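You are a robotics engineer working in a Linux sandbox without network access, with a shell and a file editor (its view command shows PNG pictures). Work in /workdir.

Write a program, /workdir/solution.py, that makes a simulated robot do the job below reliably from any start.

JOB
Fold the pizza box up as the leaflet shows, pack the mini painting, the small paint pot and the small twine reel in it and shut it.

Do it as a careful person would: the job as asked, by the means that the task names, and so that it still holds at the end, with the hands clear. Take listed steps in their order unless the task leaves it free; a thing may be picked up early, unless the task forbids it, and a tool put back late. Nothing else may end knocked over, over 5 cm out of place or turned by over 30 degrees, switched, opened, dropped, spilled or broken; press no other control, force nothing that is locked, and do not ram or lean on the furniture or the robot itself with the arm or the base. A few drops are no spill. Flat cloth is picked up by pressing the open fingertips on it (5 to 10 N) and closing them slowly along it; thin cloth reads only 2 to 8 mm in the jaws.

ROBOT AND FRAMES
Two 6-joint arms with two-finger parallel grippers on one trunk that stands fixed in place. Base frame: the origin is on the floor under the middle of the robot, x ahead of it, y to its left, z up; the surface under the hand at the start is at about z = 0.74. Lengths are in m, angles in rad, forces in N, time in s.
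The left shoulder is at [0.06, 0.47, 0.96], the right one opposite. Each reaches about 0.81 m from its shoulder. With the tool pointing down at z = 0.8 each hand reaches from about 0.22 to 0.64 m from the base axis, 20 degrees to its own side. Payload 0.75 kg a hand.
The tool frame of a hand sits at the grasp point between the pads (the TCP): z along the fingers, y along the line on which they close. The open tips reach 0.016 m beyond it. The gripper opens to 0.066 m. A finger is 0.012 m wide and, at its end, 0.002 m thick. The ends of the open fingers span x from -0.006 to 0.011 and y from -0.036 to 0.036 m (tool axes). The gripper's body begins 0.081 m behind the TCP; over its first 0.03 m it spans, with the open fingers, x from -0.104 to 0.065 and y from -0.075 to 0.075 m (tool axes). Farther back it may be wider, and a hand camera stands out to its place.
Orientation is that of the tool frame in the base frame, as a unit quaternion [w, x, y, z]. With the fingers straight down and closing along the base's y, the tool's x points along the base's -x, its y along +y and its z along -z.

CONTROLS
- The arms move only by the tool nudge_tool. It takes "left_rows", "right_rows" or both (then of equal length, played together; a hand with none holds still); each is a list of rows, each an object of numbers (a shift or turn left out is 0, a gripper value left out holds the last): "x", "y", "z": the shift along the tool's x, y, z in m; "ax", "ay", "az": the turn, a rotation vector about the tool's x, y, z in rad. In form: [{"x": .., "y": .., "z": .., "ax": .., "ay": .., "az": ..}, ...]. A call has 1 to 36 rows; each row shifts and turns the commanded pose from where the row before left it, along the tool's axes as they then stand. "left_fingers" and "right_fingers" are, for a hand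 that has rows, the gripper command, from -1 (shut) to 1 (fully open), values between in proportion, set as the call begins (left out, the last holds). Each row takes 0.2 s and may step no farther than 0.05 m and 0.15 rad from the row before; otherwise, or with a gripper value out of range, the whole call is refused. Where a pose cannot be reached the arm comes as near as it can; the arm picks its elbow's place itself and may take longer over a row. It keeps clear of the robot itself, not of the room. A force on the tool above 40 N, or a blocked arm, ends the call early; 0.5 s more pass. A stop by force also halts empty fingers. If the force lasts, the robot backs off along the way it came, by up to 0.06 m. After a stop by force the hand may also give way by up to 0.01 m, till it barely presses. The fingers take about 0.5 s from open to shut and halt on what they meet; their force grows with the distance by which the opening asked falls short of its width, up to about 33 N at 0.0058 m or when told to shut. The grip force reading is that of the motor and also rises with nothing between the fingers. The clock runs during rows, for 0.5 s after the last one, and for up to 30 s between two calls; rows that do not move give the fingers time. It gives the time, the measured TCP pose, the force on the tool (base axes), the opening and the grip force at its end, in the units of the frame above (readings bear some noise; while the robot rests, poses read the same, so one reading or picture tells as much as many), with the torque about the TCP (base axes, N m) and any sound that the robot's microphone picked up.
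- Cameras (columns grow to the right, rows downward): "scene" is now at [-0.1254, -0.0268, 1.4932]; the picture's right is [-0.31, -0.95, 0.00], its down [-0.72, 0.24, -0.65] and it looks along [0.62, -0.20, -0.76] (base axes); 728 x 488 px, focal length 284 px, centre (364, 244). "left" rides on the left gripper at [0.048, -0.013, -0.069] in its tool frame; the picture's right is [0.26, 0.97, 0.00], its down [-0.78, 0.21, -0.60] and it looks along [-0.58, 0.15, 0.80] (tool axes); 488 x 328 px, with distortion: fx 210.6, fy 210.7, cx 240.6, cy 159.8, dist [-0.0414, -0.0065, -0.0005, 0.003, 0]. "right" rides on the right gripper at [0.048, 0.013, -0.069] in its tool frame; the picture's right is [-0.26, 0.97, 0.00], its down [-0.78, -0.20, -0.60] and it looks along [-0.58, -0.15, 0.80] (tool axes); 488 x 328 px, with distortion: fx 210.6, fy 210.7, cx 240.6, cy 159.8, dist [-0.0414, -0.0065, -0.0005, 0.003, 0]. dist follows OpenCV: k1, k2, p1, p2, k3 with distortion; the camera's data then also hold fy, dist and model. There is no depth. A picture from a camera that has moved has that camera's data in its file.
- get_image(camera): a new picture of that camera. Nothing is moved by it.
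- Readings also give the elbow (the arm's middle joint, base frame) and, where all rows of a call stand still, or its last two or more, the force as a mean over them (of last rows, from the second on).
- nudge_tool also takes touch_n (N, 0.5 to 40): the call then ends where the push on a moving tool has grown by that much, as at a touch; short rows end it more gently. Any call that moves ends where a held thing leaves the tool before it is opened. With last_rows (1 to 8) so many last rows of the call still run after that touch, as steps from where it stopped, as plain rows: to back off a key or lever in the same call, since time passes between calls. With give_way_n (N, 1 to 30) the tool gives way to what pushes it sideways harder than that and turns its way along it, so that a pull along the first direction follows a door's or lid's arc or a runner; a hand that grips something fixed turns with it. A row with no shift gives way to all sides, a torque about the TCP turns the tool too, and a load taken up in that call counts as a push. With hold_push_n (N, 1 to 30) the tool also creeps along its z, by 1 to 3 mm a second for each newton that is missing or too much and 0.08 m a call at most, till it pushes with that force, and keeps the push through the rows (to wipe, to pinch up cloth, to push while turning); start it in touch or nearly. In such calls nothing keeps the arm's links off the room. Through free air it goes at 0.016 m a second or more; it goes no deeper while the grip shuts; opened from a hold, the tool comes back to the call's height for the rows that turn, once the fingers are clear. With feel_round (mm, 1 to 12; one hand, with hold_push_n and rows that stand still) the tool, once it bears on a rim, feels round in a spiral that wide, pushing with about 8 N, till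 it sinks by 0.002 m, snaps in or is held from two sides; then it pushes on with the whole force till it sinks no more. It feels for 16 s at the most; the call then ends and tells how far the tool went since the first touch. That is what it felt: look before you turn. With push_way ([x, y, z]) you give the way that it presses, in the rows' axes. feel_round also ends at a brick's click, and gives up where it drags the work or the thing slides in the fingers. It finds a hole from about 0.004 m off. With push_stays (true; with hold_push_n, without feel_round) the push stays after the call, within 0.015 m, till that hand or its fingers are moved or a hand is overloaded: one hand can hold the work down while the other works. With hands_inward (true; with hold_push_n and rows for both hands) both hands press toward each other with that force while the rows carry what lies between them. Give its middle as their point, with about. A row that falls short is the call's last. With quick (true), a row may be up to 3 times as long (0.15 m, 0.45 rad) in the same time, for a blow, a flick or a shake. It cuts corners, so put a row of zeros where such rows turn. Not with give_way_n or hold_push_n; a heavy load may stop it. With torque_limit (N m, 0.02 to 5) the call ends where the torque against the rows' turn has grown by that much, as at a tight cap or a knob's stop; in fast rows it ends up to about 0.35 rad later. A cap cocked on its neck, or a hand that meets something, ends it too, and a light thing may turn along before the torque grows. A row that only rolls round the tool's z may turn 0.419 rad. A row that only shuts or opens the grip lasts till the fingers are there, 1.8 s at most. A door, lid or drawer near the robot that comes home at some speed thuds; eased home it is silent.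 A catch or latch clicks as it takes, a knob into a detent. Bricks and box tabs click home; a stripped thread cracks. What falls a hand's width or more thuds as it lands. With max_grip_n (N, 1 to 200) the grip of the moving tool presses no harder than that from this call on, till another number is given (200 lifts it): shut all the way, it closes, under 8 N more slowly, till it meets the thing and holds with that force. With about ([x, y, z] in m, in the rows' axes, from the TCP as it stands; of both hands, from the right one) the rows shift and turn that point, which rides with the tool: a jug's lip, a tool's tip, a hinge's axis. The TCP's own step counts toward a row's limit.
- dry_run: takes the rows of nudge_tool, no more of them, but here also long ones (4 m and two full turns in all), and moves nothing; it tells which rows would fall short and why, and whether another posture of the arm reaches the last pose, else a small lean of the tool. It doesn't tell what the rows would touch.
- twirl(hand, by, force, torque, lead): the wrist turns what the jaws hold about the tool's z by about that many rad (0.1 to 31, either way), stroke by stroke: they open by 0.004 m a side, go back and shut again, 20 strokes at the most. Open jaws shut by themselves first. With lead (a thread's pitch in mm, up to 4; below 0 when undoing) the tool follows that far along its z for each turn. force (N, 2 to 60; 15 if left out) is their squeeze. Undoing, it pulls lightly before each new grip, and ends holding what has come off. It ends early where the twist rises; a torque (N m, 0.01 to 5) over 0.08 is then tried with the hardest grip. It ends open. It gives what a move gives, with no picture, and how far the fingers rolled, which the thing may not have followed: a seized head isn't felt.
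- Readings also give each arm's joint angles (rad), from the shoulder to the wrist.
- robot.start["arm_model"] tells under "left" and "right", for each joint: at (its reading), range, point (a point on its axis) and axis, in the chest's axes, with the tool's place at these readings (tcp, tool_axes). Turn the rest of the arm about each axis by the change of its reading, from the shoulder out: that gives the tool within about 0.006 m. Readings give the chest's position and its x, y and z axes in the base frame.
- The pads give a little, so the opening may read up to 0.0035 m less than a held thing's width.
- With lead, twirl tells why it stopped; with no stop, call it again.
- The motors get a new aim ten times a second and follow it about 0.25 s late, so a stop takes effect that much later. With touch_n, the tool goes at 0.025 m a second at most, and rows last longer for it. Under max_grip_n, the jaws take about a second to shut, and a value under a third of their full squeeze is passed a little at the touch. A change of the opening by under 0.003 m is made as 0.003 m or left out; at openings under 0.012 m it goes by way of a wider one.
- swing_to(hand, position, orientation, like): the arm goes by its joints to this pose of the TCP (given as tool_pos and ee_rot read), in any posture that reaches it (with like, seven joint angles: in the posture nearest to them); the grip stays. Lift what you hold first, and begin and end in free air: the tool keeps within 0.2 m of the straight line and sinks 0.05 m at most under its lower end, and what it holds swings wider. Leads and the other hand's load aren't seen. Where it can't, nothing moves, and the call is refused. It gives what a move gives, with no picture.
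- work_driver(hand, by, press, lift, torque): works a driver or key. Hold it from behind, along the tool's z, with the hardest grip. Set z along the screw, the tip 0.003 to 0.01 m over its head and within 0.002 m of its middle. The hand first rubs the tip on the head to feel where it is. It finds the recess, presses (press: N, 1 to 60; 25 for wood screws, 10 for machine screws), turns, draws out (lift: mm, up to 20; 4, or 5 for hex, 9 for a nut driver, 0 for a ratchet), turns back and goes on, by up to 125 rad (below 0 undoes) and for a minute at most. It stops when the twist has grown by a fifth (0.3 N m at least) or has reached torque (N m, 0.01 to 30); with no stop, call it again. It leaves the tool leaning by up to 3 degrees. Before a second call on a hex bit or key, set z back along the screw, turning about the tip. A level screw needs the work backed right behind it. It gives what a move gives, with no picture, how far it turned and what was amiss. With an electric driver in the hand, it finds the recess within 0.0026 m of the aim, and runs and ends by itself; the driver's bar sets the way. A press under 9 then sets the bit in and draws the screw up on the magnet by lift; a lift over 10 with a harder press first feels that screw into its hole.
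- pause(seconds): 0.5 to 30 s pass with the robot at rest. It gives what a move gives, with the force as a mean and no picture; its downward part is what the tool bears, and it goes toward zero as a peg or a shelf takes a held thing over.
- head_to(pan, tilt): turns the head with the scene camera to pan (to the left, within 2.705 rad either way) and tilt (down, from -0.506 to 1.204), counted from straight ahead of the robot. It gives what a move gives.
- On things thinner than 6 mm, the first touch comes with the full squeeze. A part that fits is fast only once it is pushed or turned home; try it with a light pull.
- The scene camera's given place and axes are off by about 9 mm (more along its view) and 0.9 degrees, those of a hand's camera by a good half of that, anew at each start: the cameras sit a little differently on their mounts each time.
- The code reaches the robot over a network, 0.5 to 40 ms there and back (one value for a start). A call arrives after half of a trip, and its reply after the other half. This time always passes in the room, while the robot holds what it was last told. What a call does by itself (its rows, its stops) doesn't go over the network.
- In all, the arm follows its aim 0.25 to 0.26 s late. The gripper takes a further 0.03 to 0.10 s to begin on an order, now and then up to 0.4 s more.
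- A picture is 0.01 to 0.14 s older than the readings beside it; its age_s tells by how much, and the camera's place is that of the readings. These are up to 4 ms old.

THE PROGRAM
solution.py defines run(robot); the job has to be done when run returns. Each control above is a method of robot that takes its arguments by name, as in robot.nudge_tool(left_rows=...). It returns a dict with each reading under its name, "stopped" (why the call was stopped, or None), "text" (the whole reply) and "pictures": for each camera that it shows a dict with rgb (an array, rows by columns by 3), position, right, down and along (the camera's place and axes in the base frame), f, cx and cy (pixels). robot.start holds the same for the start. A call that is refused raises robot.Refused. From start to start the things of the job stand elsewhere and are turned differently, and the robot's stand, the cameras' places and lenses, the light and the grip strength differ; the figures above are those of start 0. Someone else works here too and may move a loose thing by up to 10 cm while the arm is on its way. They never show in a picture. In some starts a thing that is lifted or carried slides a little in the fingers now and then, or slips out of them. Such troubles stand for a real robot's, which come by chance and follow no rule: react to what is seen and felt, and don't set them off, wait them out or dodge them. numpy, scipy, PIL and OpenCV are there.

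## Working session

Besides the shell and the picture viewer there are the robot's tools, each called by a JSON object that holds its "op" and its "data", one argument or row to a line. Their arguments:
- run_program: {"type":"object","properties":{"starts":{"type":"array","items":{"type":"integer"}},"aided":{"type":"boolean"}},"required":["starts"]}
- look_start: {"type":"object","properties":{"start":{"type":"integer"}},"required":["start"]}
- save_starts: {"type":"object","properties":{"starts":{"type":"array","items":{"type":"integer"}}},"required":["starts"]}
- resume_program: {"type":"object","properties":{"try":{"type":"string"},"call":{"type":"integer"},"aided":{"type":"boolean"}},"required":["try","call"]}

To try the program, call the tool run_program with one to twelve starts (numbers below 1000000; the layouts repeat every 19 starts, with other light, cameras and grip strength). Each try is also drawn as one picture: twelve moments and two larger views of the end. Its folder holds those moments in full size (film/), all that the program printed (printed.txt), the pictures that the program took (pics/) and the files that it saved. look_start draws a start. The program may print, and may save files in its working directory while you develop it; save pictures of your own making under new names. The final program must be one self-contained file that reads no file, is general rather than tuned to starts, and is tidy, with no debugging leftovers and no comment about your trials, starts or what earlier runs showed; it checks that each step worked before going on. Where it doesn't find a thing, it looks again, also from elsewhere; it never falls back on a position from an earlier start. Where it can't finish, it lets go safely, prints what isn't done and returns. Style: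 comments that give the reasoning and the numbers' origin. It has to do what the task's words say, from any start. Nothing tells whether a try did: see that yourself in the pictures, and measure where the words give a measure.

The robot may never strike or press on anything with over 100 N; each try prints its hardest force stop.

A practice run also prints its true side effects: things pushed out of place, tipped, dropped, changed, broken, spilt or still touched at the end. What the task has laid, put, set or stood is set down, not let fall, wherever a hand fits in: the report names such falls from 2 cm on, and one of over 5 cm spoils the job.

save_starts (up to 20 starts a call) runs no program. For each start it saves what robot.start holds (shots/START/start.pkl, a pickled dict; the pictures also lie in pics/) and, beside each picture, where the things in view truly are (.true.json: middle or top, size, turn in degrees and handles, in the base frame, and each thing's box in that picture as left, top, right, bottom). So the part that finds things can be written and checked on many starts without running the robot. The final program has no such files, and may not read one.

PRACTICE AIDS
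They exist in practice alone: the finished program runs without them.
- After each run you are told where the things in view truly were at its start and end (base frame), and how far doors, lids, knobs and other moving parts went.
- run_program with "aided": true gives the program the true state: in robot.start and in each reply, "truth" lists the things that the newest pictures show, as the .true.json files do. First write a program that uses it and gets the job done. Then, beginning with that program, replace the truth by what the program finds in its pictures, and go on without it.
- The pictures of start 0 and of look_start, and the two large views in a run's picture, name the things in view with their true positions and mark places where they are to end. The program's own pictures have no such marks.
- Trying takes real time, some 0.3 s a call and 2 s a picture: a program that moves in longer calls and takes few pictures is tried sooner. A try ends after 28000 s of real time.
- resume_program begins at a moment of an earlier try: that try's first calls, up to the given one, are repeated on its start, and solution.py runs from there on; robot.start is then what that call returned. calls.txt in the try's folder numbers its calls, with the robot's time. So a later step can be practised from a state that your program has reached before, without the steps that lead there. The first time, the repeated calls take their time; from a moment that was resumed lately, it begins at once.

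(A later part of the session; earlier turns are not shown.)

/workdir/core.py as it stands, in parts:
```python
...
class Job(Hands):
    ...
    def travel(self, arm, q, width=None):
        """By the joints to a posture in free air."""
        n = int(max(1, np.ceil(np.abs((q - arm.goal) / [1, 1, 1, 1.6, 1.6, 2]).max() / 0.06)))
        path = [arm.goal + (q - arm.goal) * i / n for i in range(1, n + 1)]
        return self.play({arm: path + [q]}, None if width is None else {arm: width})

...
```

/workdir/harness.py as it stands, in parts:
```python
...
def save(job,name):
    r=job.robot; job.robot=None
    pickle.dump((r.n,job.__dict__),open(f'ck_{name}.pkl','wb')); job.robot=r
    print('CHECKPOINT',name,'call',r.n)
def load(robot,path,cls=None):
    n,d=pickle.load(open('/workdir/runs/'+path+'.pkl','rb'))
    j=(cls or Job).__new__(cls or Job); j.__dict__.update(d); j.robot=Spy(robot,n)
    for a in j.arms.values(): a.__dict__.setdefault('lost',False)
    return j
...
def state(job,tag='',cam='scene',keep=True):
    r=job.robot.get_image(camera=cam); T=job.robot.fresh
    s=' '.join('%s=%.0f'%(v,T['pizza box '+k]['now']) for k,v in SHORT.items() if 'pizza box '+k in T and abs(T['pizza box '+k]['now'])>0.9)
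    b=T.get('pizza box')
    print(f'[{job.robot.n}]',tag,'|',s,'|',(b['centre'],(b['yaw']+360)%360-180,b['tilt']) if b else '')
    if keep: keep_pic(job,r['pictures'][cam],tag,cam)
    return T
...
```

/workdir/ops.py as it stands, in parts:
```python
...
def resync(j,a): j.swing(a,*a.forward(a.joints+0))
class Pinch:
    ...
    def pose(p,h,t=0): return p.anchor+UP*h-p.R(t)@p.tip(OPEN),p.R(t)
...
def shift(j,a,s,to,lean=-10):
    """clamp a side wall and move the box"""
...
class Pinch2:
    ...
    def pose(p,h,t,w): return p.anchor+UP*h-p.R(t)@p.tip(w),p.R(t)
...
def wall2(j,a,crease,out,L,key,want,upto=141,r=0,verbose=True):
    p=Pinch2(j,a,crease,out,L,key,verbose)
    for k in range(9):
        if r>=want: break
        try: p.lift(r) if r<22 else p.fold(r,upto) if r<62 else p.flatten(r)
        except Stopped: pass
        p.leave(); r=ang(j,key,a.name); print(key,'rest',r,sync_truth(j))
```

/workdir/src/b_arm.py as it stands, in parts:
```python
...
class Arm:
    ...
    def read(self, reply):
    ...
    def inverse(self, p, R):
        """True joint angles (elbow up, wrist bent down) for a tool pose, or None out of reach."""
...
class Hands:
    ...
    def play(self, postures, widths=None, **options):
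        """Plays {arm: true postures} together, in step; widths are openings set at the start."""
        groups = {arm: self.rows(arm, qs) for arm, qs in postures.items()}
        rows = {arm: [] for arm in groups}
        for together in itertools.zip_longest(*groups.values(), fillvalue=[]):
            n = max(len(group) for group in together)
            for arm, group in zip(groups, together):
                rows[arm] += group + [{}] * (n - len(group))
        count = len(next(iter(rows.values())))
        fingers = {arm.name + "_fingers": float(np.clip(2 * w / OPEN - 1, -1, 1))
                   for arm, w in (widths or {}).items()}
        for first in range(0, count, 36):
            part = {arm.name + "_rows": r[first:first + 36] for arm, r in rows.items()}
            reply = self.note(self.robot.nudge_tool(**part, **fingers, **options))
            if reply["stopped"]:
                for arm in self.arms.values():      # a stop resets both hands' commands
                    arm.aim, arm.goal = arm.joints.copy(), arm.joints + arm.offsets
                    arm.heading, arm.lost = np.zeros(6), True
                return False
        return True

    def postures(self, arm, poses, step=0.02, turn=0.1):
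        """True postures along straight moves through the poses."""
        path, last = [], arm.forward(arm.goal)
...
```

```bash
cd /workdir; cat src/c_blank.py; cat src/e_job.py; cat harness.py; cat mk.py; cat solution.py
```

```text
# ---------------------------------------------------------------- the box

# The blank's panels in mm, measured on hand-camera pictures of the flat blank. The box's frame
# lies in the middle of its bottom: v (its y) points to the front wall, u (its x) to the side
# that is far from the robot. Each entry: parent, two points of the crease (walking from the
# first to the second, the panel lies to the left), outline.
def _panels():
    def whole(half):
        return half + [(-u, v) for u, v in reversed(half)]

    panels = {
        "bottom": (None, None, whole([(91.7, 96.4), (91.7, -96.4)])),
        "front": ("bottom", ((-90, 96.4), (90, 96.4)), whole([(92.7, 144.6), (92.7, 96.4)])),
        "top": ("front", ((-90, 144.6), (90, 144.6)), whole([(88.7, 150.6), (88.9, 144.6)])),
        "inner": ("top", ((-90, 150.6), (90, 150.6)),
                  whole([(34.5, 198.3), (34.5, 201.2), (67.5, 201.2), (67.5, 198.3), (86.2, 198.3),
                         (88.7, 150.6)])),
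        "back": ("bottom", ((90, -96.4), (-90, -96.4)), whole([(92.0, -96.4), (92.0, -144.4)])),
        "lid": ("back", ((90, -144.4), (-90, -144.4)), whole([(87.0, -144.4), (87.0, -327.4)])),
        "flap": ("lid", ((90, -327.4), (-90, -327.4)), whole([(82.5, -327.4), (70.6, -367.6)])),
    }
    far = {
        "side": ("bottom", ((91.7, 90), (91.7, -90)),
                 [(91.7, 92.9), (139.6, 92.9), (139.6, -92.9), (91.7, -92.9)]),
        "front ear": ("side", ((90, 92.9), (140, 92.9)),
                      [(94.8, 92.9), (94.8, 153.7), (128, 153.7), (137.8, 134.5), (137.8, 92.9)]),
        "back ear": ("side", ((140, -92.9), (90, -92.9)),
                     [(137.7, -92.9), (137.7, -128.6), (127.8, -148.2), (94.8, -148.2), (94.8, -92.9)]),
        "wing": ("lid", ((87, -150), (87, -320)),
                 [(87, -150.4), (98.4, -154.5), (111, -166.5), (120, -180), (127, -194.4), (127, -305.3),
                  (87, -321.4)]),
    }
    for name, (parent, crease, outline) in far.items():
        for end, s in (("far ", 1), ("near ", -1)):
            panels[end + name] = (end + parent if parent in far else parent,
                                  [(s * u, v) for u, v in crease][::s],
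                                  [(s * u, v) for u, v in outline][::s])
    return panels


PANELS = _panels()


def flat_features():
    """Sample points on the flat blank's upper face: along its outline and along its creases.

    Returns points, directions in which the card lies to the right, and which are creases."""
    outlines = [np.array(outline, np.float32) for _, _, outline in PANELS.values()]
    points, directions, creases = [], [], []

    def covered(q):
        return any(cv2.pointPolygonTest(o, (float(q[0]), float(q[1])), False) >= 0 for o in outlines)

    def walk(a, b):
        length = np.linalg.norm(b - a)
        return [a + (b - a) * s / length for s in np.arange(3, length - 2, 4)], unit(b - a)

    for outline in outlines:
        for a, b in zip(outline, np.roll(outline, -1, 0)):
            spots, d = walk(a, b)
            out = np.array([-d[1], d[0]])
            for q in spots:
                if not any(covered(q + out * k) for k in (1, 3, 5, 7)):
                    points.append(q), directions.append(d), creases.append(False)
    for name, (_, crease, _) in PANELS.items():
        if name not in ("bottom", "top", "inner"):      # the roll's two creases blur into one
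            spots, d = walk(*np.array(crease, float))
            out = np.array([-d[1], d[0]])
            for q in spots:
                at_slot = name == "front" and 28 < abs(q[0]) < 73
                if not at_slot and all(covered(q + 4 * e) for e in (d, -d, out, -out)):
                    points.append(q), directions.append(d), creases.append(True)
    lift = lambda a: np.column_stack([a, np.zeros(len(a))])
    return lift(np.array(points) * MM), lift(np.array(directions)), np.array(creases)


FLAT_POINTS, FLAT_DIRECTIONS, FLAT_CREASES = flat_features()


def flat_in_room(place, points):
    """Points of the flat blank's upper face in the base frame; place is (x, y, turn)."""
    return points @ rot_z(place[2]).T + [place[0], place[1], TABLE + CARD]


class Shot:
    """A picture, with its colours scaled so that the bare table reads (1, 1, 1)."""

    def __init__(self, name, picture, joints=None, width=None):
        self.name, self.joints, self.width = name, joints, width
        self.given = Camera.of(picture)
        raw = np.asarray(picture["rgb"], np.float32)
        self.rgb = raw / self.table_colour(raw)
        smooth = cv2.GaussianBlur(self.rgb, (0, 0), 0.65)
        self.light = smooth.mean(-1)
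        self.brown = smooth[..., 0] - smooth[..., 2]    # card about 0.3, table 0, fingers 0

    def table_colour(self, raw):
        # Of the bright pixels that look onto the work area, the table's are the least brown
        # ones but for the bluish tray, which is darker.
        rows, cols = np.mgrid[2:raw.shape[0]:6, 2:raw.shape[1]:6].reshape(2, -1)
        spots = self.given.on_level(np.column_stack([cols, rows]), TABLE)
        seen = raw[rows, cols]
        near = (spots[:, 0] > 0.15) & (spots[:, 0] < 0.75) & (np.abs(spots[:, 1] + 0.1) < 0.6)
        seen = seen[near] if near.sum() > 100 else seen
        seen = seen[seen.mean(1) > 0.7 * np.percentile(seen.mean(1), 90)]
        tint = np.log((seen[:, 0] + 1) / (seen[:, 2] + 1))
        return np.median(seen[tint < np.percentile(tint, 10) + 0.12], 0) + 1


def find_blank(shot, camera):
    """Rough place of the flat blank, by matching its shape on a top view. Also how well it fits."""
    cell = 0.004
    xs, ys = np.arange(-0.2, 1.0, cell), np.arange(-0.95, 0.65, cell)
    view = level_view(shot.rgb, camera, xs, ys, TABLE + CARD)
    with np.errstate(invalid="ignore", divide="ignore"):
        green, blue = view[..., 1] / view[..., 0], view[..., 2] / view[..., 0]
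        lit = view.mean(-1) > 0.45
        card = lit & (blue > 0.5) & (blue < 0.84) & (green > 0.72) & (green < 0.93)
        votes = card.astype(np.float32) - (lit & (blue > 0.9))      # dark or unseen cells abstain
    half = 105
    best = (-np.inf, None)
    for turn in np.radians(np.arange(-60, 61, 2)):
        shape = np.zeros((2 * half + 1,) * 2, np.uint8)
        for _, _, outline in PANELS.values():
            corners = np.array(outline) * MM @ rot_z(turn)[:2, :2].T / cell + half
            cv2.fillPoly(shape, [np.round(corners[:, ::-1] * 16).astype(np.int32)], 1, shift=4)
        ring = cv2.dilate(shape, np.ones((7, 7), np.uint8)) - shape
        score = cv2.matchTemplate(votes, shape.astype(np.float32) - ring, cv2.TM_CCORR) / shape.sum()
        i, j = np.unravel_index(score.argmax(), score.shape)
        if score[i, j] > best[0]:
            best = (score[i, j], np.array([xs[i + half], ys[j + half], turn]))
    return best[1], best[0]


def edge_frames(camera, points, directions):
    """Pixels of edge points, with each edge's direction and normal in the picture."""
    at = camera.project(points)
    tangent = unit(camera.project(points + directions * MM) - at)
    return at, tangent, np.column_stack([tangent[:, 1], -tangent[:, 0]])


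def in_picture(shot, at, margin=3):
    rows, cols = shot.light.shape
    return ((at > margin) & (at < np.array([cols, rows]) - 1 - margin)).all(-1)


def match_flat(shot, camera, place, reach):
    """Finds the flat blank's outline and creases within `reach` px of where they are expected.

    Returns the model points found, the pixels where they lie and the edges' normals there."""
    points = flat_in_room(place, FLAT_POINTS)
    at, tangent, normal = edge_frames(camera, points, FLAT_DIRECTIONS @ rot_z(place[2]).T)
    use = in_picture(shot, at) & (camera.depth(points) > 0.02)
    if reach > 8 or shot.name == "scene":       # creases are faint: trust them only when close
        use &= ~FLAT_CREASES
    at, tangent, normal, crease = at[use], tangent[use], normal[use], FLAT_CREASES[use]
    steps = np.arange(-reach - 4, reach + 4.1, 0.5)
    brown = profiles(shot.brown, at, tangent, normal, steps)
    light = profiles(shot.light, at, tangent, normal, steps)
    flanks = np.minimum(light[:, :-16], light[:, 16:])
    outline = brown[:, 6:-10] - brown[:, 10:-6]
    valley = 3 * (flanks - light[:, 8:-8]) * (np.minimum(brown[:, :-16], brown[:, 16:]) > 0.13)
    shift, height = peaks(np.where(crease[:, None], valley, outline) * (flanks > 0.4), steps[8:-8])
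    found = height > 0.07
    return FLAT_POINTS[use][found], (at + normal * shift[:, None])[found], normal[found]


def match_fingers(shot, camera, reach):
    """Finds the hand's own fingers (dark on light); camera is given in the tool frame."""
    points, directions, sides = finger_outline(shot.width)
    at, tangent, normal = edge_frames(camera, points, directions)
    normal = -normal * sides[:, None]
    steps = np.arange(-reach - 2, reach + 2.1, 0.5)
    light = profiles(shot.light, at, tangent, normal, steps)
    shift, height = peaks((light[:, 6:-2] - light[:, 2:-6]) * (light[:, :-8] < 0.45), steps[4:-4])
    found = height > 0.12
    return points[found], (at + normal * shift[:, None])[found], normal[found]


def misfit(camera, points, pixels, normals):
    return ((camera.project(points) - pixels) * normals).sum(1)


def robust_fit(residuals, start, scale, steps=12):
    """Gauss-Newton steps with Cauchy weights. residuals(x) gives (measurements, priors)."""
    x = np.array(start, float)
    for _ in range(steps):
        r, prior = residuals(x)
        weights = np.r_[1 / np.sqrt(1 + (r / scale) ** 2), np.ones(len(prior))]
        now = np.r_[r, prior]
        J = np.column_stack([np.concatenate(residuals(x + d)) - now for d in np.eye(len(x)) * 1e-5]) / 1e-5
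        step = np.linalg.lstsq(J * weights[:, None], -now * weights, rcond=None)[0]
        x += step
        if np.abs(step).max() < 2e-5:
            break
    return x


def fit_camera_to_blank(shot, camera, place, reaches):
    """The camera's pose as the flat blank shows it, and the number of edge points that agree."""
    for reach in reaches:
        points, pixels, normals = match_flat(shot, camera, place, reach)
        points = flat_in_room(place, points)
        spread = np.r_[[0.02] * 3, [0.1] * 3] / max(1, reach / 4)
        camera = camera.moved(robust_fit(
            lambda x: (misfit(camera.moved(x), points, pixels, normals), x / spread),
            np.zeros(6), max(0.4, reach / 6), 6))
    return camera, int((np.abs(misfit(camera, points, pixels, normals)) < 0.7).sum())


def fit_mount(arm, shots):
    """Where the hand's camera sits, as the fingers in its pictures show it."""
    best = (-1, None)
    for dx, dy in ((0, 0), (5, 0), (-5, 0), (0, 5), (0, -5)):
        x = np.array([dx, dy, 0, 0, 0, 0]) * MM
        for reach in (20, 10, 5, 2):
            found = [match_fingers(s, arm.given_camera.moved(x), reach) for s in shots]
            found = [np.concatenate(part) for part in zip(*found)]
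            x = robust_fit(lambda x: (misfit(arm.given_camera.moved(x), *found), x / MOUNT_SPREAD),
                           x, max(0.4, reach / 6), 6)
        agree = int((np.abs(misfit(arm.given_camera.moved(x), *found)) < 0.7).sum())
        if agree > best[0]:
            best = (agree, x)
    return best[1]


# Expected errors (given: about 9 mm and 0.9 degrees for the scene camera, half of that for a
# hand's, 2 to 6 degrees for the hand), per pixel of misfit.
SCENE_SPREAD = np.r_[[0.009] * 3, [0.016] * 3]
MOUNT_SPREAD = SCENE_SPREAD * 0.6
JOINT_SPREAD = np.array([0.03, 0.015, 0.015, 0.06, 0.06, 0.06])


def calibrate(arms, scene_shot, scene_error, place, hand_shots):
    """Fits the blank's place, the scene camera and both arms' errors to all pictures at once.

    hand_shots holds (shot, camera as the blank shows it). Sets the arms' errors and returns
    the scene camera's error and the blank's place."""
    used = [arm for arm in arms.values() if any(s.name == arm.name for s, _ in hand_shots)]
    views = [(s, match_flat(s, camera, at, 2)) for s, (camera, at) in hand_shots]
    fingers = {arm.name: [np.concatenate(part) for part in zip(*[
        match_fingers(s, arm.given_camera.moved(arm.mount), 2)
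        for s, _ in hand_shots if s.name == arm.name])] for arm in used}
    from_above = match_flat(scene_shot, scene_shot.given.moved(scene_error), place, 2)

    def residuals(x):
        place, scene = x[:3], x[3:9]
        r = [misfit(scene_shot.given.moved(scene), flat_in_room(place, from_above[0]), *from_above[1:])]
        prior = [scene / SCENE_SPREAD]
        for arm, own in zip(used, x[9:].reshape(-1, 12)):
            arm.offsets, arm.mount = own[:6], own[6:]
            r.append(2 * misfit(arm.given_camera.moved(arm.mount), *fingers[arm.name]))
            prior += [arm.offsets / JOINT_SPREAD, arm.mount / MOUNT_SPREAD]
        # Each picture's points share the play of the joints, so they count as far fewer.
        r += [0.4 * misfit(arms[s.name].camera(s.joints), flat_in_room(place, points[::2]),
                           pixels[::2], normals[::2]) for s, (points, pixels, normals) in views]
        return np.concatenate(r), np.concatenate(prior)

    x = np.concatenate([place, scene_error] + [np.r_[arm.offsets, arm.mount] for arm in used])
    for scale in (5, 0.6):
        x = robust_fit(residuals, x, scale, 5)
    error = np.median(np.abs(residuals(x)[0]))
    return x[3:9], x[:3], error


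# ---------------------------------------------------------------- the job

PARK = {"left": np.array([0.28, 0.50, 1.03]), "right": np.array([0.28, -0.55, 1.03])}


class Job(Hands):

    def survey_postures(self, arm, count):
        """Postures, as unlike as can be, from which the arm's camera sees much of the blank."""
        outline = flat_in_room(self.place, FLAT_POINTS[~FLAT_CREASES])
        found = []
        for turn, lean, way, x, y, z in itertools.product(
                np.radians(range(-120, 121, 60)), (0.15, 0.55), np.radians(range(0, 360, 60)),
                (0.31, 0.38), self.place[1] + np.array([-0.12, 0.04, 0.2]), (0.84, 0.9)):
            p = np.array([x, y, z])
            R = rot(lean * np.array([np.cos(way), np.sin(way), 0])) @ rot_z(turn) @ DOWN
            q = arm.inverse(p, R)
            hull = hand_hull(OPEN) @ R.T + p
            # The leaflet stands no nearer than x = 0.46 and leans back; the base plate ends at 0.2.
            clear = (hull[:, 0] < 0.44 + 0.3 * (hull[:, 2] - TABLE)).all() and hull[:, 0].min() > 0.22
            if arm.ease(q) < 0.1 or abs(q[3]) > 1.0 or not clear:
                continue
            camera = arm.given_camera.carried(p, R)
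            at = camera.project(outline)
            # The fingers fill the picture's lower corners.
            lowest = np.where(np.abs(at[:, 0] - 240) < 80, 310, 130)
            seen = (at > 10).all(1) & (at[:, 0] < 478) & (at[:, 1] < lowest)
            found.append((np.sum(seen / np.linalg.norm(outline - camera.t, axis=1)), q))
        found.sort(key=lambda entry: -entry[0])
        good = [q for _, q in found[:max(count * 4, len(found) // 4)]]
        chosen = good[:1]
        while len(chosen) < min(count, len(good)):
            chosen.append(max(good, key=lambda q: min(np.linalg.norm((q - c) * [2, 1, 1, 2, 2, 0.5])
                                                      for c in chosen)))
        return sorted(chosen, key=lambda q: q[5])

    def travel(self, arm, q, width=None):
        """By the joints to a posture in free air."""
        n = int(max(1, np.ceil(np.abs((q - arm.goal) / [1, 1, 1, 1.6, 1.6, 2]).max() / 0.06)))
        path = [arm.goal + (q - arm.goal) * i / n for i in range(1, n + 1)]
        return self.play({arm: path + [q]}, None if width is None else {arm: width})

    def survey(self):
        """Finds the blank, and measures on it the errors of the cameras and the joint readings."""
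        for arm in self.arms.values():
            self.swing(arm, PARK[arm.name], DOWN)
        above = self.shot("scene")
        self.place, _ = find_blank(above, above.given)
        camera, _ = fit_camera_to_blank(above, above.given, self.place, (6, 3, 2))
        self.scene_error = np.r_[camera.t - above.given.t, rotvec(camera.R @ above.given.R.T)]
        views = []
        for arm in (self.arms["right"], self.arms["left"]):
            shots = []
            for q in self.survey_postures(arm, 7):
                self.travel(arm, q)
                shots.append(self.shot(arm.name))
            self.travel(arm, arm.inverse(PARK[arm.name], DOWN))
            arm.mount = fit_mount(arm, shots)
            for shot in shots:
                camera = arm.camera(shot.joints)
                fits = [fit_camera_to_blank(shot, camera.moved(np.r_[0, 0, 0, 0, 0, turn]), self.place,
                                            (30, 16, 8, 4, 2)) for turn in (0, -0.07, 0.07)]
                camera, agree = max(fits, key=lambda fit: fit[1])
                print(arm.name, agree, end="; ")
                if agree > 80:
                    views.append((shot, (camera, self.place)))
        self.scene_error, self.place, error = calibrate(self.arms, above, self.scene_error, self.place, views)
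        for arm in self.arms.values():
            arm.goal = arm.joints + arm.offsets
        print("calibrated", error)
"""dev helpers: call counting, checkpoints, truth printing"""
import signal, time, pickle, os, numpy as np, cv2
from core import *
np.set_printoptions(precision=1,suppress=True,linewidth=200)
def _late(*a): raise SystemExit('WATCHDOG')
signal.signal(signal.SIGALRM,_late); T0=time.time()
def pet():
    if time.time()-T0>1500: _late()
    signal.alarm(200)
class Spy:
    def __init__(s,robot,n=0): pet(); s.r=robot; s.n=n; s.start=robot.start; s.Refused=robot.Refused; s.truth={t['name']:t for t in robot.start.get('truth',[])}; s.fresh={}; s.pics=[]
    def __getattr__(s,k):
        def f(**kw):
            s.n+=1; pet()
            r=getattr(s.r,k)(**kw)
            if k!='get_image': s.last=r
            if k=='get_image':
                s.fresh={t['name']:t for t in r.get('truth',[])}; s.truth.update(s.fresh)
            if r['stopped']: print('   [%d] STOPPED'%s.n,r['stopped'])
            for l in r['text'].split('\n'):
                if any(w in l.lower() for w in ('sound','click','thud','hear','short','slip','left the')): print('   [%d]'%s.n,l[:200])
            return r
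        return f
def save(job,name):
    r=job.robot; job.robot=None
    pickle.dump((r.n,job.__dict__),open(f'ck_{name}.pkl','wb')); job.robot=r
    print('CHECKPOINT',name,'call',r.n)
def load(robot,path,cls=None):
    n,d=pickle.load(open('/workdir/runs/'+path+'.pkl','rb'))
    j=(cls or Job).__new__(cls or Job); j.__dict__.update(d); j.robot=Spy(robot,n)
    for a in j.arms.values(): a.__dict__.setdefault('lost',False)
    return j
SHORT={'left side':'fS','right side':'nS','left front ear':'fFE','right front ear':'nFE','left back ear':'fBE','right back ear':'nBE','front wall':'F','wall top':'T','inner wall':'I','back wall':'B','lid':'L','left lid wing':'fW','right lid wing':'nW','lid flap':'P'}
def state(job,tag='',cam='scene',keep=True):
    r=job.robot.get_image(camera=cam); T=job.robot.fresh
    s=' '.join('%s=%.0f'%(v,T['pizza box '+k]['now']) for k,v in SHORT.items() if 'pizza box '+k in T and abs(T['pizza box '+k]['now'])>0.9)
    b=T.get('pizza box')
    print(f'[{job.robot.n}]',tag,'|',s,'|',(b['centre'],(b['yaw']+360)%360-180,b['tilt']) if b else '')
    if keep: keep_pic(job,r['pictures'][cam],tag,cam)
    return T
def keep_pic(job,p,tag,cam):
    im=p['rgb'][...,::-1].copy()
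    if cam=='scene':
        c=Camera.of(p).project(np.array([job.place[0],job.place[1]-0.05,0.79])); k=p['f']*0.4
        M=np.array([[k/244,0,c[0]-k],[0,k/244,c[1]-k*328/488]])
        im=cv2.warpAffine(im,M,(488,328),flags=cv2.INTER_CUBIC|cv2.WARP_INVERSE_MAP)
    else: im=im[::-1,::-1].copy()
    cv2.putText(im,tag,(4,16),0,0.55,(0,0,255),2)
    job.robot.pics.append(im); P=job.robot.pics[-16:]; w=4 if len(P)>6 else 3
    P=P+[im*0]*(-len(P)%w)
    cv2.imwrite('sheet.png',np.vstack([np.hstack(P[i:i+w]) for i in range(0,len(P),w)]))

def B(j,u,v,h): return rot_z(j.place[2])@np.array([u,v,h])*MM+[j.place[0],j.place[1],TABLE]
def D(j,*d): return rot_z(j.place[2])@np.array(d,float)
def inB(j,p): return rot_z(j.place[2]).T@(p-[j.place[0],j.place[1],TABLE])/MM
def tip_pose(p,R,w=0,s=0): return (p-R@(TIP+[0,s*w/2,0]),R)
def tips(j,a):
    p,R=a.pose(); return [inB(j,p+R@(TIP+[0,s*a.width/2,0])) for s in (1,-1)]
def rep(j,a,tag=''):
    L=j.robot.last; t=tips(j,a)
    print(f'[{j.robot.n}]',tag,'tips',t[0],t[1],'w %.1f'%(a.width*1e3),'F',rot_z(j.place[2]).T@np.array(L[a.name+'_contact_force']),'grip',L[a.name+'_grip_force'],'dq',(a.aim-a.joints)*1e3)
def observe(j,a,eye,target,tilt=None):
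    d=unit(target-eye); h=unit([d[0],d[1],0]); el=np.arcsin(-d[2])
    side=np.cross(UP,h); e=el+0.63
    R=tool_axes(h*np.cos(e)-UP*np.sin(e),side)
    q=a.inverse(eye-R@a.given_camera.t,R)
    j.travel(a,q,OPEN)

_play=Hands.play
def _logged(self,postures,widths=None,**o):
    ok=_play(self,postures,widths,**o); L=self.robot.last
    if ok and 'out of reach' not in L['text'] and 'hold_push_n' not in o and not getattr(self.robot,'lost',0):
        with open('log.txt','a') as f:
            for a in postures: f.write(' '.join(map(str,[a.sign,*a.aim,*a.joints,*L[a.name+'_contact_force'],*L[a.name+'_ft_torque'],*a.heading]))+'\n')
    else: self.robot.lost=1
    return ok

_ga=Spy.__getattr__
Spy.lost=0

def pushing(a,p,R,F,w=0,s=0):
    q=a.inverse(*tip_pose(p,R,w,s))
    return q,(a.jacobian(q,TIP+[0,s*w/2,0]).T@F)/STIFFNESS
def ang(j,k,cam='scene'):
    inv={v:n for n,v in SHORT.items()}
    for c in (cam,'scene','right','left'):
        j.robot.get_image(camera=c); t=j.robot.fresh.get('pizza box '+inv[k])
        if t: return t['now']
    return np.nan
import glob
open('core.py','w').write(''.join(open(f).read() for f in sorted(glob.glob('src/*.py'))))
import sys; sys.path.insert(0,'/workdir')
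from ops import *
def run(robot):
    j=load(robot,'055_start12/ck_over'); a=j.arms['right']; l=j.arms['left']
    wall2(j,a,(87,-250),(1,0),40,'fW',87); state(j,'fW'); save(j,'fW')
    wall2(j,a,(-87,-250),(-1,0),40,'nW',87); state(j,'nW'); save(j,'nW')
    wall2(j,a,(0,-327.4),(0,-1),40.2,'P',55,125); state(j,'P'); save(j,'P')
```

```bash
cd /workdir; cat ops.py
```

```text
from harness import *
def sync_truth(j):
    """dev: box place from the truth"""
    for c in ('scene','right','left'):
        j.robot.get_image(camera=c); T=j.robot.fresh
        if 'pizza box' in T: break
    b=T['pizza box']; yaw=np.radians(b['yaw']-180)
    if 'pizza box lid' in T and 'pizza box front wall' in T and abs(T['pizza box back wall']['now'] if 'pizza box back wall' in T else 0)<2:
        d=np.array(T['pizza box front wall']['pivot'])-T['pizza box lid']['pivot']; yaw=np.arctan2(-d[0],d[1])
    j.place=np.array([*b['centre'][:2],wrap(yaw)]); return j.place*[1000,1000,57.3]
def line(j,a,tag):
    L=j.robot.last; t=min(tips(j,a),key=lambda t:t[2]+abs(t[0])*0.1)
    return '%s A %s w %.1f F %s g %.0f'%(tag,t.round(),a.width*1e3,np.round(L[a.name+'_contact_force']),L[a.name+'_grip_force'])
def pinch_width(L,d,th,t):
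    """opening (mm) at which the outer finger touches a wall at th"""
    w=(L*cosd(th)+d)*cosd(t)+(L*sind(th)-1.5)*sind(t)+1.5*sind(th-t)
    if th-t>85: w=max(w,(d*sind(th)+1.5*(1+cosd(th)))/sind(th-t))
    return w
def pinch_plan(L,d,rest,tmax,upto):
    out=[]
    for th in np.arange(rest+8,upto+0.1,1.0):
        t=np.clip(th-78,0,tmax) if rest<60 else np.clip(th-88,0,tmax)
        if (L*cosd(th)+d)*cosd(t)+(L*sind(th)-1.5)*sind(t)<0: break
        out.append((t,pinch_width(L,d,th,t),th))
    steps=[out[0]]
    for e in out[1:]:
        if e[0]-steps[-1][0]>=16 or steps[-1][1]-e[1]>=8 or e is out[-1]: steps.append(e)
    return steps
class Stopped(Exception): pass
def resync(j,a): j.swing(a,*a.forward(a.joints+0))
class Pinch:
    def __init__(p,j,a,crease,out,L,key,s=1,verbose=True):
        p.__dict__.update(j=j,a=a,crease=crease,out=out,L=L,key=key,s=s,verbose=verbose,t=0,N=24); p.o=D(j,*out,0)
    def R(p,t): return tool_axes(p.o*sind(t)-UP*cosd(t),-p.s*(p.o*cosd(t)+UP*sind(t)))
    def tip(p,w): return TIP+[0,p.s*(w/2+0.002),0]
    def pose(p,h,t=0): return p.anchor+UP*h-p.R(t)@p.tip(OPEN),p.R(t)
    def down(p,d,t,N,far=False):
        j,a=p.j,p.a; p.o=D(j,*p.out,0); p.anchor=B(j,*p.crease,3)-p.o*(d+2)*MM; p.N=N; p.t=t; p.strict=True
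        if far: j.travel(a,a.inverse(*p.pose(0.075,t)),OPEN)
        j.move(a,[p.pose(0.006,t)],OPEN,0.012,max_grip_n=200)
        j.play({a:[a.pressing(p.anchor,p.R(t),p.tip(OPEN),-UP*f,a.goal) for f in np.linspace(4,N,4)]})
    def step(p,t,w,cmd,G,P=0,say=True,n=1,rate=5,most=None):
        j,a=p.j,p.a; qs=[]; q=a.goal; w0=a.width; m=int(abs(t-p.t)/rate)+1
        for k in range(1,m+1):
            qs.append(a.pressing(p.anchor,p.R(p.t+(t-p.t)*k/m),p.tip(w if abs(w-w0)>0.005 else w0+(w-w0)*k/m),-UP*p.N-p.o*P,q,most or min(31,p.N+8))); q=qs[-1][0]
        ok=j.play({a:qs+qs[-1:]*(n-1)},None if cmd is None else {a:cmd},max_grip_n=G if cmd is not None else p.G); p.t=t; p.G=G if cmd is not None else p.G
        if p.verbose and say: print(line(j,a,'t%d/%.0f'%(t,w*1e3)),'wall',ang(j,p.key,a.name),j.robot.fresh.get('pizza box',{}).get('centre',[0])[:2])
        if not ok and p.strict: raise Stopped()
    def back(p,to=0):
        p.N=12; p.strict=False; t,w=p.t,p.a.width; n=int((OPEN-w)/0.008)+1; p.step(t,w,None,12,say=False)
        for k in range(1,n+1):
            wk=w+(OPEN-w)*k/n; p.step(t+(to-t)*k/n,wk,wk,12,say=False)
    def up(p,h):
        j,a=p.j,p.a
        j.play({a:[a.pressing(p.anchor,p.R(p.t),p.tip(OPEN),-UP*f,a.goal) for f in (12,2)]+[a.inverse(*p.pose(x,p.t)) for x in np.arange(0.006,h+0.001,0.012)]},max_grip_n=200)
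    def catch(p,d,expect,t,N,far=False):
        a=p.a
        for k in range(5):
            p.down(d,t,N,far and k==0); p.step(p.t,expect,expect-0.008,9,n=2,say=False)
            miss=a.width-expect
            if -0.0045<miss<0.003: return True
            print('  miss %.1f at t %.1f'%(miss*1e3,t)); p.up(0.006); p.j.grip(a,OPEN); t+=1 if miss>0 else -0.7
        raise Stuck('edge')
    def lift(p,steps):
        a=p.a
        for t,P,g in steps:
            cmd=a.width-0.006; p.step(t,a.width-0.001,cmd,g,P=P)
    def fold(p,d,rest,tmax,upto=178):
        for t,w,th in pinch_plan(p.L,d,rest,tmax,upto):
            p.step(t,max(w*MM,p.a.width-0.009),max(0,w*MM-0.001),12,P=2)
        return th
def wall(j,a,crease,out,L,key,s=1,verbose=True,want=68,upto=141):
    p=Pinch(j,a,crease,out,L,key,s,verbose); r=0; far=True
    for k in range(5):
        if r>=want: break
        try:
            if r<29:
                d=58-L if r<10 else 65-L
                p.catch(d,(d+L*cosd(r))*MM,-2.6 if r<2 else -1,27 if r<2 else 22,far)
                p.lift(((6,2,15),(16,3,15)) if r<2 else ((19,3,12),(36,4,7),(55,4,4)))
            else:
                d=min(L+2,61-L*cosd(r)); p.down(d,0,17,far); p.fold(d,r,*((50,upto) if r<60 or upto<150 else (36,178)))
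        except Stopped: pass
        p.back(); p.up(0.006); far=a.lost
        if a.lost: j.move(a,[p.pose(0.07)]); resync(j,a)
        r=ang(j,key,a.name); print(key,'d %.0f rest'%d,r,sync_truth(j))
    j.move(a,[p.pose(0.08)])
def shift(j,a,s,to,lean=-10):
    """clamp a side wall and move the box"""
    pose=lambda h,o=0: at(j,(s*(91.7+o),0,h),tool(j,(0,lean),(-1,0,0)))
    go_over(j,a,pose(70,7),0.045,0.08); j.move(a,[pose(24,7)],step=0.012); j.move(a,[pose(24),pose(24)],0.0,max_grip_n=20)
    start=j.place.copy(); poses=[]
    for k in np.linspace(0,1,12)[1:]:
        j.place=start+(np.array(to)-start)*k; poses.append(pose(24))
    j.move(a,poses); j.grip(a,0.04,max_grip_n=200); j.move(a,[pose(70,5)])
    print('moved',sync_truth(j))
def tool(j,lean,closing):
    """lean: (du,dv) degrees by which the hand's body leans that way; closing: box frame"""
    z=-unit([np.tan(np.radians(lean[0])),np.tan(np.radians(lean[1])),1])
    return tool_axes(D(j,*z),D(j,*closing))
def at(j,p,R,w=0,s=0): return B(j,*p)-R@(TIP+[0,s*w/2,0]),R
def go_over(j,a,pose,w=None,h=0.10):
    p,R=a.forward(a.goal)
    j.travel(a,a.inverse(pose[0]+UP*max(0,TABLE+h-pose[0][2]),pose[1]),w)
def hold(j,a,u,v,R,N=21):
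    go_over(j,a,at(j,(u,v,3),R),0.0); j.move(a,[at(j,(u,v,9),R)],step=0.012)
    j.play({a:[a.pressing(B(j,u,v,3),R,TIP,-UP*f,a.goal) for f in np.linspace(3,N,3)]})
def release(j,a,h=0.09):
    p,R=a.forward(a.goal); j.move(a,[(p+UP*0.003,R),(p+UP*h,R)],step=0.012)
def dr(a): return np.array([cosd(a),sind(a)])
def roll_point(F,th,r): return np.array([96.4,1.5])+48.2*dr(F)+6*dr(F+th/2)+r*dr(F+th)+1.5*dr(F+th-90)
def angs(j,keys,cams=('scene','left','right')):
    inv={v:n for n,v in SHORT.items()}; out={}
    for c in cams:
        j.robot.get_image(camera=c)
        for k in keys:
            t=j.robot.fresh.get('pizza box '+inv[k])
            if t: out[k]=t['now']
        if len(out)==len(keys): break
    return ' '.join('%s=%.0f'%(k,out[k]) for k in keys if k in out)
def lip(j,a):
    p=Pinch(j,a,(0,144.6),(0,1),53.7,'I',1,False)
    for k,steps in enumerate((((6,2,15),(16,3,15),(24,3,12)),((19,3,12),(36,4,7)))):
        try: p.catch(5,0.0587,-2.6 if k==0 else -1,27 if k==0 else 22,k==0); p.lift(steps)
        except Stopped: pass
        r=angs(j,'FTI',('right',)); p.back(); p.up(0.006); print('lip',r,'rest',angs(j,'FTI',('right',)))
        if a.lost: j.move(a,[p.pose(0.07)]); resync(j,a)
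    j.move(a,[p.pose(0.08)])
def pry(j,l,side=-10):
    R=tool(j,(side,15),(0,1,0)); pt=TIP+[0,OPEN/2,0]
    def push(v,z,fv,fz,q): return l.pressing(B(j,0,v,z),R,pt,D(j,0,fv,fz),q)
    Q=lambda v,z: at(j,(0,v,z),R,OPEN,1)
    go_over(j,l,Q(208,4),OPEN); j.move(l,[Q(208,4)],step=0.012)
    qs=[]; q=l.goal
    for e in ((206,0.6,0,-4),(202,0.6,0,-5),(198.3,0.6,-3,-5),(198.3,0.6,-7,-5),(198.3,0.6,-11,-4),(198.3,0.6,-11,0)): qs.append(push(*e,q)); q=qs[-1][0]
    j.play({l:qs}); print('pry',tips(j,l)[0],np.round(j.robot.last['left_contact_force'])); qs=[]
    for F in (2,6,11,17,23):
        v,z=roll_point(F,F*0.7,47.7); qs.append(push(v,z+0.8,*(-11*dr(F*1.3)+2.5*dr(F+90)),q)); q=qs[-1][0]
    j.play({l:qs}); print('pry',tips(j,l)[0],angs(j,'FTI'))
    j.move(l,[Q(196,35),Q(204,25),Q(212,10)],step=0.015); print('rest',angs(j,'FTI'),sync_truth(j))
def raise_front(j,l,side=-10):
    R=tool(j,(side,30),(0,1,0)); Q=lambda v,z: at(j,(0,v,z),R,OPEN,1)
    j.move(l,[Q(212,2),Q(203,1),Q(192,1.5)],step=0.007)
    path=[Q(*roll_point(F,th,40)) for F,th in ((10,15),(30,22),(50,24),(70,24),(86,24))]
    j.move(l,path,step=0.008); print(angs(j,'FTI'))
    j.move(l,path[3:1:-1]+[Q(170,70),Q(185,80),Q(185,110)],step=0.012); print('rest',angs(j,'FTI'))
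def roll(j,l,side=-5):
    def P(F,th,r,lean,w,off=0):
        v,z=roll_point(F,th,r)+off*dr(F+th-90); return at(j,(0,v,z),tool(j,(side,lean),(0,1,0)),w*MM,-1)
    go_over(j,l,P(40,10,42,40,56,15),0.056,0.12); j.move(l,[P(40,10,42,40,56,15),P(55,22,42,40,56),P(72,28,42,35,56)],step=0.008); print(angs(j,'FTI'))
    for F,th,r,lean,w in ((86,35,42,30,56),(86,60,42,22,56),(87,80,42,16,56),(88,95,42,10,52),(90,110,42,4,46),(91,125,41,0,41),(90,138,40,0,35),(90,150,39,0,28),(90,162,38,0,20),(90,172,38,0,14),(90,180,38,0,8)):
        j.move(l,[P(F,th,r,lean,w)],w*MM,step=0.006,turn=0.05); print((F,th,w),angs(j,['F','T','I','fS','fFE','nS','nFE']),np.round(j.robot.last['left_contact_force']),'w %.0f g %.0f'%(l.width*1e3,j.robot.last['left_grip_force']),(inB(j,l.pose()[0])-inB(j,l.forward(l.goal)[0])).round())
        if th in (95,138,180): keep_pic(j,j.robot.get_image(camera='scene')['pictures']['scene'],'th%d'%th,'scene')
    j.grip(l,0); print('shut',angs(j,['F','T','I','fS','fFE']),l.width)
    j.grip(l,0.03); release(j,l); print('rest',angs(j,['F','T','I','fS','fFE']))

def flatten(j,a,crease,out,L,key,s=1,keys=None,steps=((36,22),(36,17),(33,14))):
    p=Pinch(j,a,crease,out,L,key,s,False); d=L+1
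    p.anchor=B(j,*crease,3)-p.o*(d-7+2)*MM
    j.travel(a,a.inverse(*p.pose(0.075)),OPEN); j.move(a,[p.pose(0.022)],step=0.012)
    try:
        p.down(d,0,17)
        for t,w,th in pinch_plan(L,d,74,36,150): p.step(t,max(w*MM,a.width-0.009),max(0,w*MM-0.001),12,P=2)
        for t,w in steps:
            p.N=27; p.step(t,w*MM,w*MM,15,P=5); print(line(j,a,'t%d/%d'%(t,w)),angs(j,keys or [key],(a.name,'scene')),j.robot.fresh.get('pizza box',{}).get('centre'))
    except Stopped: pass
    p.back(); p.up(0.006); p.anchor+=p.o*0.004; j.move(a,[p.pose(0.08)])
    if a.lost: resync(j,a)
    print(key,'rest',angs(j,keys or [key],(a.name,'scene')),sync_truth(j))
def ear(j,a,s,e,key,lean=0):
    k=np.tan(np.radians(lean))*0.7
    def P(x,b,h,out=0,w=0):
        return at(j,(s*(91.7-x),e*(92.9+b+(46-h)*k),h),tool(j,(s*out,-e*lean),(e,0,0)),w,s*e)
    go_over(j,a,P(-50,10,14,0,OPEN),OPEN)
    j.move(a,[P(-50,10,14,0,OPEN),P(-36,30,13,4,OPEN),P(-12,45,12,10,OPEN)],step=0.01)
    j.move(a,[P(10,48,12,10,0.04),P(26,38,14,10,0.04),P(30,22,18,5,0.04),P(24,4,20,0,0.04)],0.04,step=0.01); r=[angs(j,[key,key[0]+'S'],(a.name,'scene'))]
    j.move(a,[P(16,4,20,0,0.026)],0.026,step=0.017); j.move(a,[P(14,4,20,0,0.012),P(12,20,20,0,0.012),P(0,21,20,0,0.012)],0.012,step=0.017)
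    j.move(a,[P(-32,21,20,0,0.056)],0.056,step=0.022); j.move(a,[P(-4,0,20),P(0,-30,20)],step=0.01); r+=[angs(j,[key,key[0]+'S'],(a.name,'scene'))]
    j.grip(a,0.014*(e>0),max_grip_n=10); r+=[round(a.width*1e3,1),angs(j,[key,key[0]+'S'],(a.name,'scene'))]
    j.grip(a,0.056,max_grip_n=200); j.move(a,[P(-2,22,20),P(-2,22,75)],step=0.012); r+=[angs(j,[key,key[0]+'S'],(a.name,'scene'))]
    print(r,sync_truth(j))

def roll2(j,l,side=-5,verbose=True):
    def R(lean): return tool(j,(side,lean),(0,1,0))
    def pt(w): return TIP-[0,w*MM/2,0]
    def P(F,th,r,lean,w,off=0):
        v,z=roll_point(F,th,r)+off*dr(F+th-90); return at(j,(0,v,z),R(lean),w*MM,-1)
    def say(tag): print(tag,angs(j,['F','T','I','fS','fFE','nS','nFE']),np.round(j.robot.last['left_contact_force']),'w %.0f g %.0f'%(l.width*1e3,j.robot.last['left_grip_force']),'P',tips(j,l)[1].round())
    go_over(j,l,P(40,10,42,40,56,15),0.056,0.12); j.move(l,[P(40,10,42,40,56,15),P(55,22,42,40,56),P(72,28,42,35,56)],step=0.008); say('up')
    j.move(l,[P(86,35,42,30,56),P(86,60,42,22,56),P(87,80,42,16,56)],step=0.008); say('80')
    for F,th,r,lean,w,f in ((88,95,42,10,52,4),(90,110,42,4,48,6),(90,125,43,0,46,7),(90,135,45,0,44,7)):
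        v,z=roll_point(F,th,r); q=l.pressing(B(j,0,v,z),R(lean),pt(w),D(j,0,*(f*dr(F+th+90)*[0.3,1])),l.goal)
        j.play({l:[q,q]},{l:w*MM}); say(th)
    for w,z,f in ((44,8,7),(36,6,5),(28,6,4),(20,6,3),(12,6,3),(0,6,3)):
        q=l.pressing(B(j,0,99,z),R(0),TIP+[0,max(w,9)*MM/2,0],D(j,0,0,-f),l.goal)
        j.play({l:[q,q]},{l:w*MM}); say(w)
    keep_pic(j,j.robot.get_image(camera='scene')['pictures']['scene'],'shut','scene')
    j.grip(l,0.03); release(j,l); print('rest',angs(j,['F','T','I','fS','fFE']))

def flatten2(j,a,crease,out,L,key,s=1,rest=74,steps=((36,22,0),(28,22,0),(18,22,8),(8,22,16),(3,22,22))):
    p=Pinch(j,a,crease,out,L,key,s,False); d=L+2
    p.anchor=B(j,*crease,3)-p.o*(d-7+2)*MM
    j.travel(a,a.inverse(*p.pose(0.075)),OPEN); j.move(a,[p.pose(0.022)],step=0.012)
    try:
        p.down(d,0,17)
        for t,w,th in pinch_plan(L,d,rest,36,150): p.step(t,max(w*MM,a.width-0.009),max(0,w*MM-0.001),12,P=2)
        for t,w,f in steps:
            p.N=24; p.step(t,w*MM,w*MM,15,P=3); print(line(j,a,'t%d/%d'%(t,w)),angs(j,[key],(a.name,'scene')),j.robot.fresh.get('pizza box',{}).get('centre'))
    except Stopped: pass
    p.back(); p.up(0.006); p.anchor+=p.o*0.004; j.move(a,[p.pose(0.08)])
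    if a.lost: resync(j,a)
    print(key,'rest',angs(j,[key],(a.name,'scene')),sync_truth(j))

class Pinch2:
    def __init__(p,j,a,crease,out,L,key,verbose=True):
        p.__dict__.update(j=j,a=a,crease=crease,out=out,L=L,key=key,verbose=verbose,trim=0); p.o=D(j,*out,0)
        p.anchor=B(j,*crease,3)-p.o*0.02
        def ease(s): p.s=s; return min(a.ease(a.inverse(*p.pose(0,t,0.05))) for t in (0,25,50))+0.02*s*(out[0] or 1)
        p.s=max((1,-1),key=ease)
    def R(p,t): return tool_axes(p.o*sind(t)-UP*cosd(t),-p.s*(p.o*cosd(t)+UP*sind(t)))
    def tip(p,w): return TIP+[0,p.s*(w/2+0.002),0]
    def pose(p,h,t,w): return p.anchor+UP*h-p.R(t)@p.tip(w),p.R(t)
    def say(p,tag,pic=False):
        j,a=p.j,p.a
        if p.verbose: print('  ',tag,[t.round(1).tolist() for t in tips(j,a)],'w %.1f'%(a.width*1e3),np.round(j.robot.last['right_contact_force']),j.robot.last['right_grip_force'],'trim %.0f'%p.trim,angs(j,[p.key],('right','scene')) if pic else '')
    def feel(p):
        f=np.linalg.norm(p.j.robot.last[p.a.name+'_contact_force']); p.trim=max(0,p.trim+(f-31)*(1 if f>31 else 0.5))
    def down(p,d,t,w,N,far):
        j,a=p.j,p.a; p.o=D(j,*p.out,0); p.anchor=B(j,*p.crease,3)-p.o*(d+2)*MM; p.t=t; p.strict=True; p.trim=0
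        if far: j.travel(a,a.inverse(*p.pose(0.075,t,w)),w)
        j.move(a,[p.pose(0.006,t,w)],w,0.012,max_grip_n=200)
        ok=j.play({a:[a.pressing(p.anchor,p.R(t),p.tip(w),-UP*f,a.goal,28) for f in np.linspace(4,N,3)]}); p.feel(); p.say('down')
        if not ok: raise Stopped()
    def step(p,t,w,cmd,G,N,P=0,rate=5,n=1,pic=False):
        j,a=p.j,p.a; qs=[]; q=a.goal; w0=a.width; m=max(n,int(abs(t-p.t)/rate)+1)
        for k in range(1,m+1):
            qs.append(a.pressing(p.anchor,p.R(p.t+(t-p.t)*k/m),p.tip(w if abs(w-w0)>0.005 else w0+(w-w0)*k/m),-UP*max(8,N-p.trim)-p.o*P,q,31)); q=qs[-1][0]
        ok=j.play({a:qs},None if cmd is None else {a:cmd},max_grip_n=G); p.t=t; p.feel()
        if p.strict: p.say('t%d'%t,pic)
        if not ok and p.strict: raise Stopped()
    def leave(p):
        j,a=p.j,p.a; p.strict=False; t,w=p.t,a.width; n=int((OPEN-w)/0.008)+1; p.trim=0; p.step(t,w,None,12,12)
        for k in range(1,n+1):
            wk=w+(OPEN-w)*k/n; p.step(t*(1-k/n),wk,wk,12,12)
        j.play({a:[a.pressing(p.anchor,p.R(0),p.tip(OPEN),-UP*2,a.goal)]+[a.inverse(*p.pose(x,0,OPEN)) for x in np.arange(0.006,0.08,0.012)]},max_grip_n=200)
        if a.lost: resync(j,a)
    def holds(p): return p.j.robot.last[p.a.name+'_grip_force']>5
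    def lift(p,r,far=True):
        a=p.a; L=p.L; reach=L*cosd(r); d=min(18,58-reach); w=(d+reach)*MM
        p.down(d+4,-3.1 if r<3 else -1,min(OPEN,w+0.008),25,far); p.anchor+=p.o*0.004
        p.step(p.t-0.3,w,w-0.008,9,25,2,n=3)
        P,R=a.pose(); p.anchor[:2]=(P+R@p.tip(a.width))[:2]
        if a.width>w+0.0035: return
        for k,(t,N,P,G,rate) in enumerate(((6,26,6,18,1.8),(19,26,6,18,1.8),(34,22,3,16,2.5),(50,20,2,14,3))):
            p.step(t,a.width-0.001,(reach-6)*MM if k==0 else None,G,N,P,rate,pic=True)
            if not p.holds(): return
    def fold(p,r,upto):
        a=p.a; d=min(p.L+2,61-p.L*cosd(r)); p.down(d,0,OPEN,17,True)
        for t,w,th in pinch_plan(p.L,d,r,50,upto): p.step(t,max(w*MM,a.width-0.009),max(0,w*MM-0.001),12,17,2)
    def flatten(p,r):
        a=p.a; d=p.L+2; p.down(d,0,OPEN,17,True)
        for t,w,th in pinch_plan(p.L,d,r,36,150): p.step(t,max(w*MM,a.width-0.009),max(0,w*MM-0.001),12,17,2)
        for t,w in ((36,20),(26,20),(15,20),(5,20)): p.step(t,w*MM,w*MM,200,24,3,pic=True)
def wall2(j,a,crease,out,L,key,want,upto=141,r=0,verbose=True):
    p=Pinch2(j,a,crease,out,L,key,verbose)
    for k in range(9):
        if r>=want: break
        try: p.lift(r) if r<22 else p.fold(r,upto) if r<62 else p.flatten(r)
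        except Stopped: pass
        p.leave(); r=ang(j,key,a.name); print(key,'rest',r,sync_truth(j))
```

```bash
cd /workdir; python3 - <<'E'
s=open('src/b_arm.py').read()
s=s.replace('''                    arm.heading, arm.lost = np.zeros(6), True
                return False
        return True
''','''                    arm.heading, arm.lost = np.zeros(6), True
                return False
            for arm in rows:                        # what a row falls short by is dropped
                arm.lost |= arm.name + " hand out of reach" in reply["text"]
        return True
''')
open('src/b_arm.py','w').write(s)
s=open('ops.py').read()
s=s.replace('''        if far: j.travel(a,a.inverse(*p.pose(0.075,t,w)),w)
''','''        if far: j.travel(a,a.inverse(*p.pose(0.075,t,w)),w)
        if a.lost: resync(j,a); j.travel(a,a.inverse(*p.pose(0.075,t,w)),w)
''')
open('ops.py','w').write(s)
E
python3 mk.py
cat > solution.py <<'E'
import sys; sys.path.insert(0,'/workdir')
from ops import *
def run(robot):
    j=load(robot,'060_start12/ck_fW'); a=j.arms['right']; l=j.arms['left']
    resync(j,a); shift(j,a,1,(0.395,-0.121,0))
    wall2(j,a,(-87,-250),(-1,0),40,'nW',87); state(j,'nW'); save(j,'nW')
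    wall2(j,a,(0,-327.4),(0,-1),40.2,'P',55,125); state(j,'P'); save(j,'P')
E
```

```text
(no output)
```

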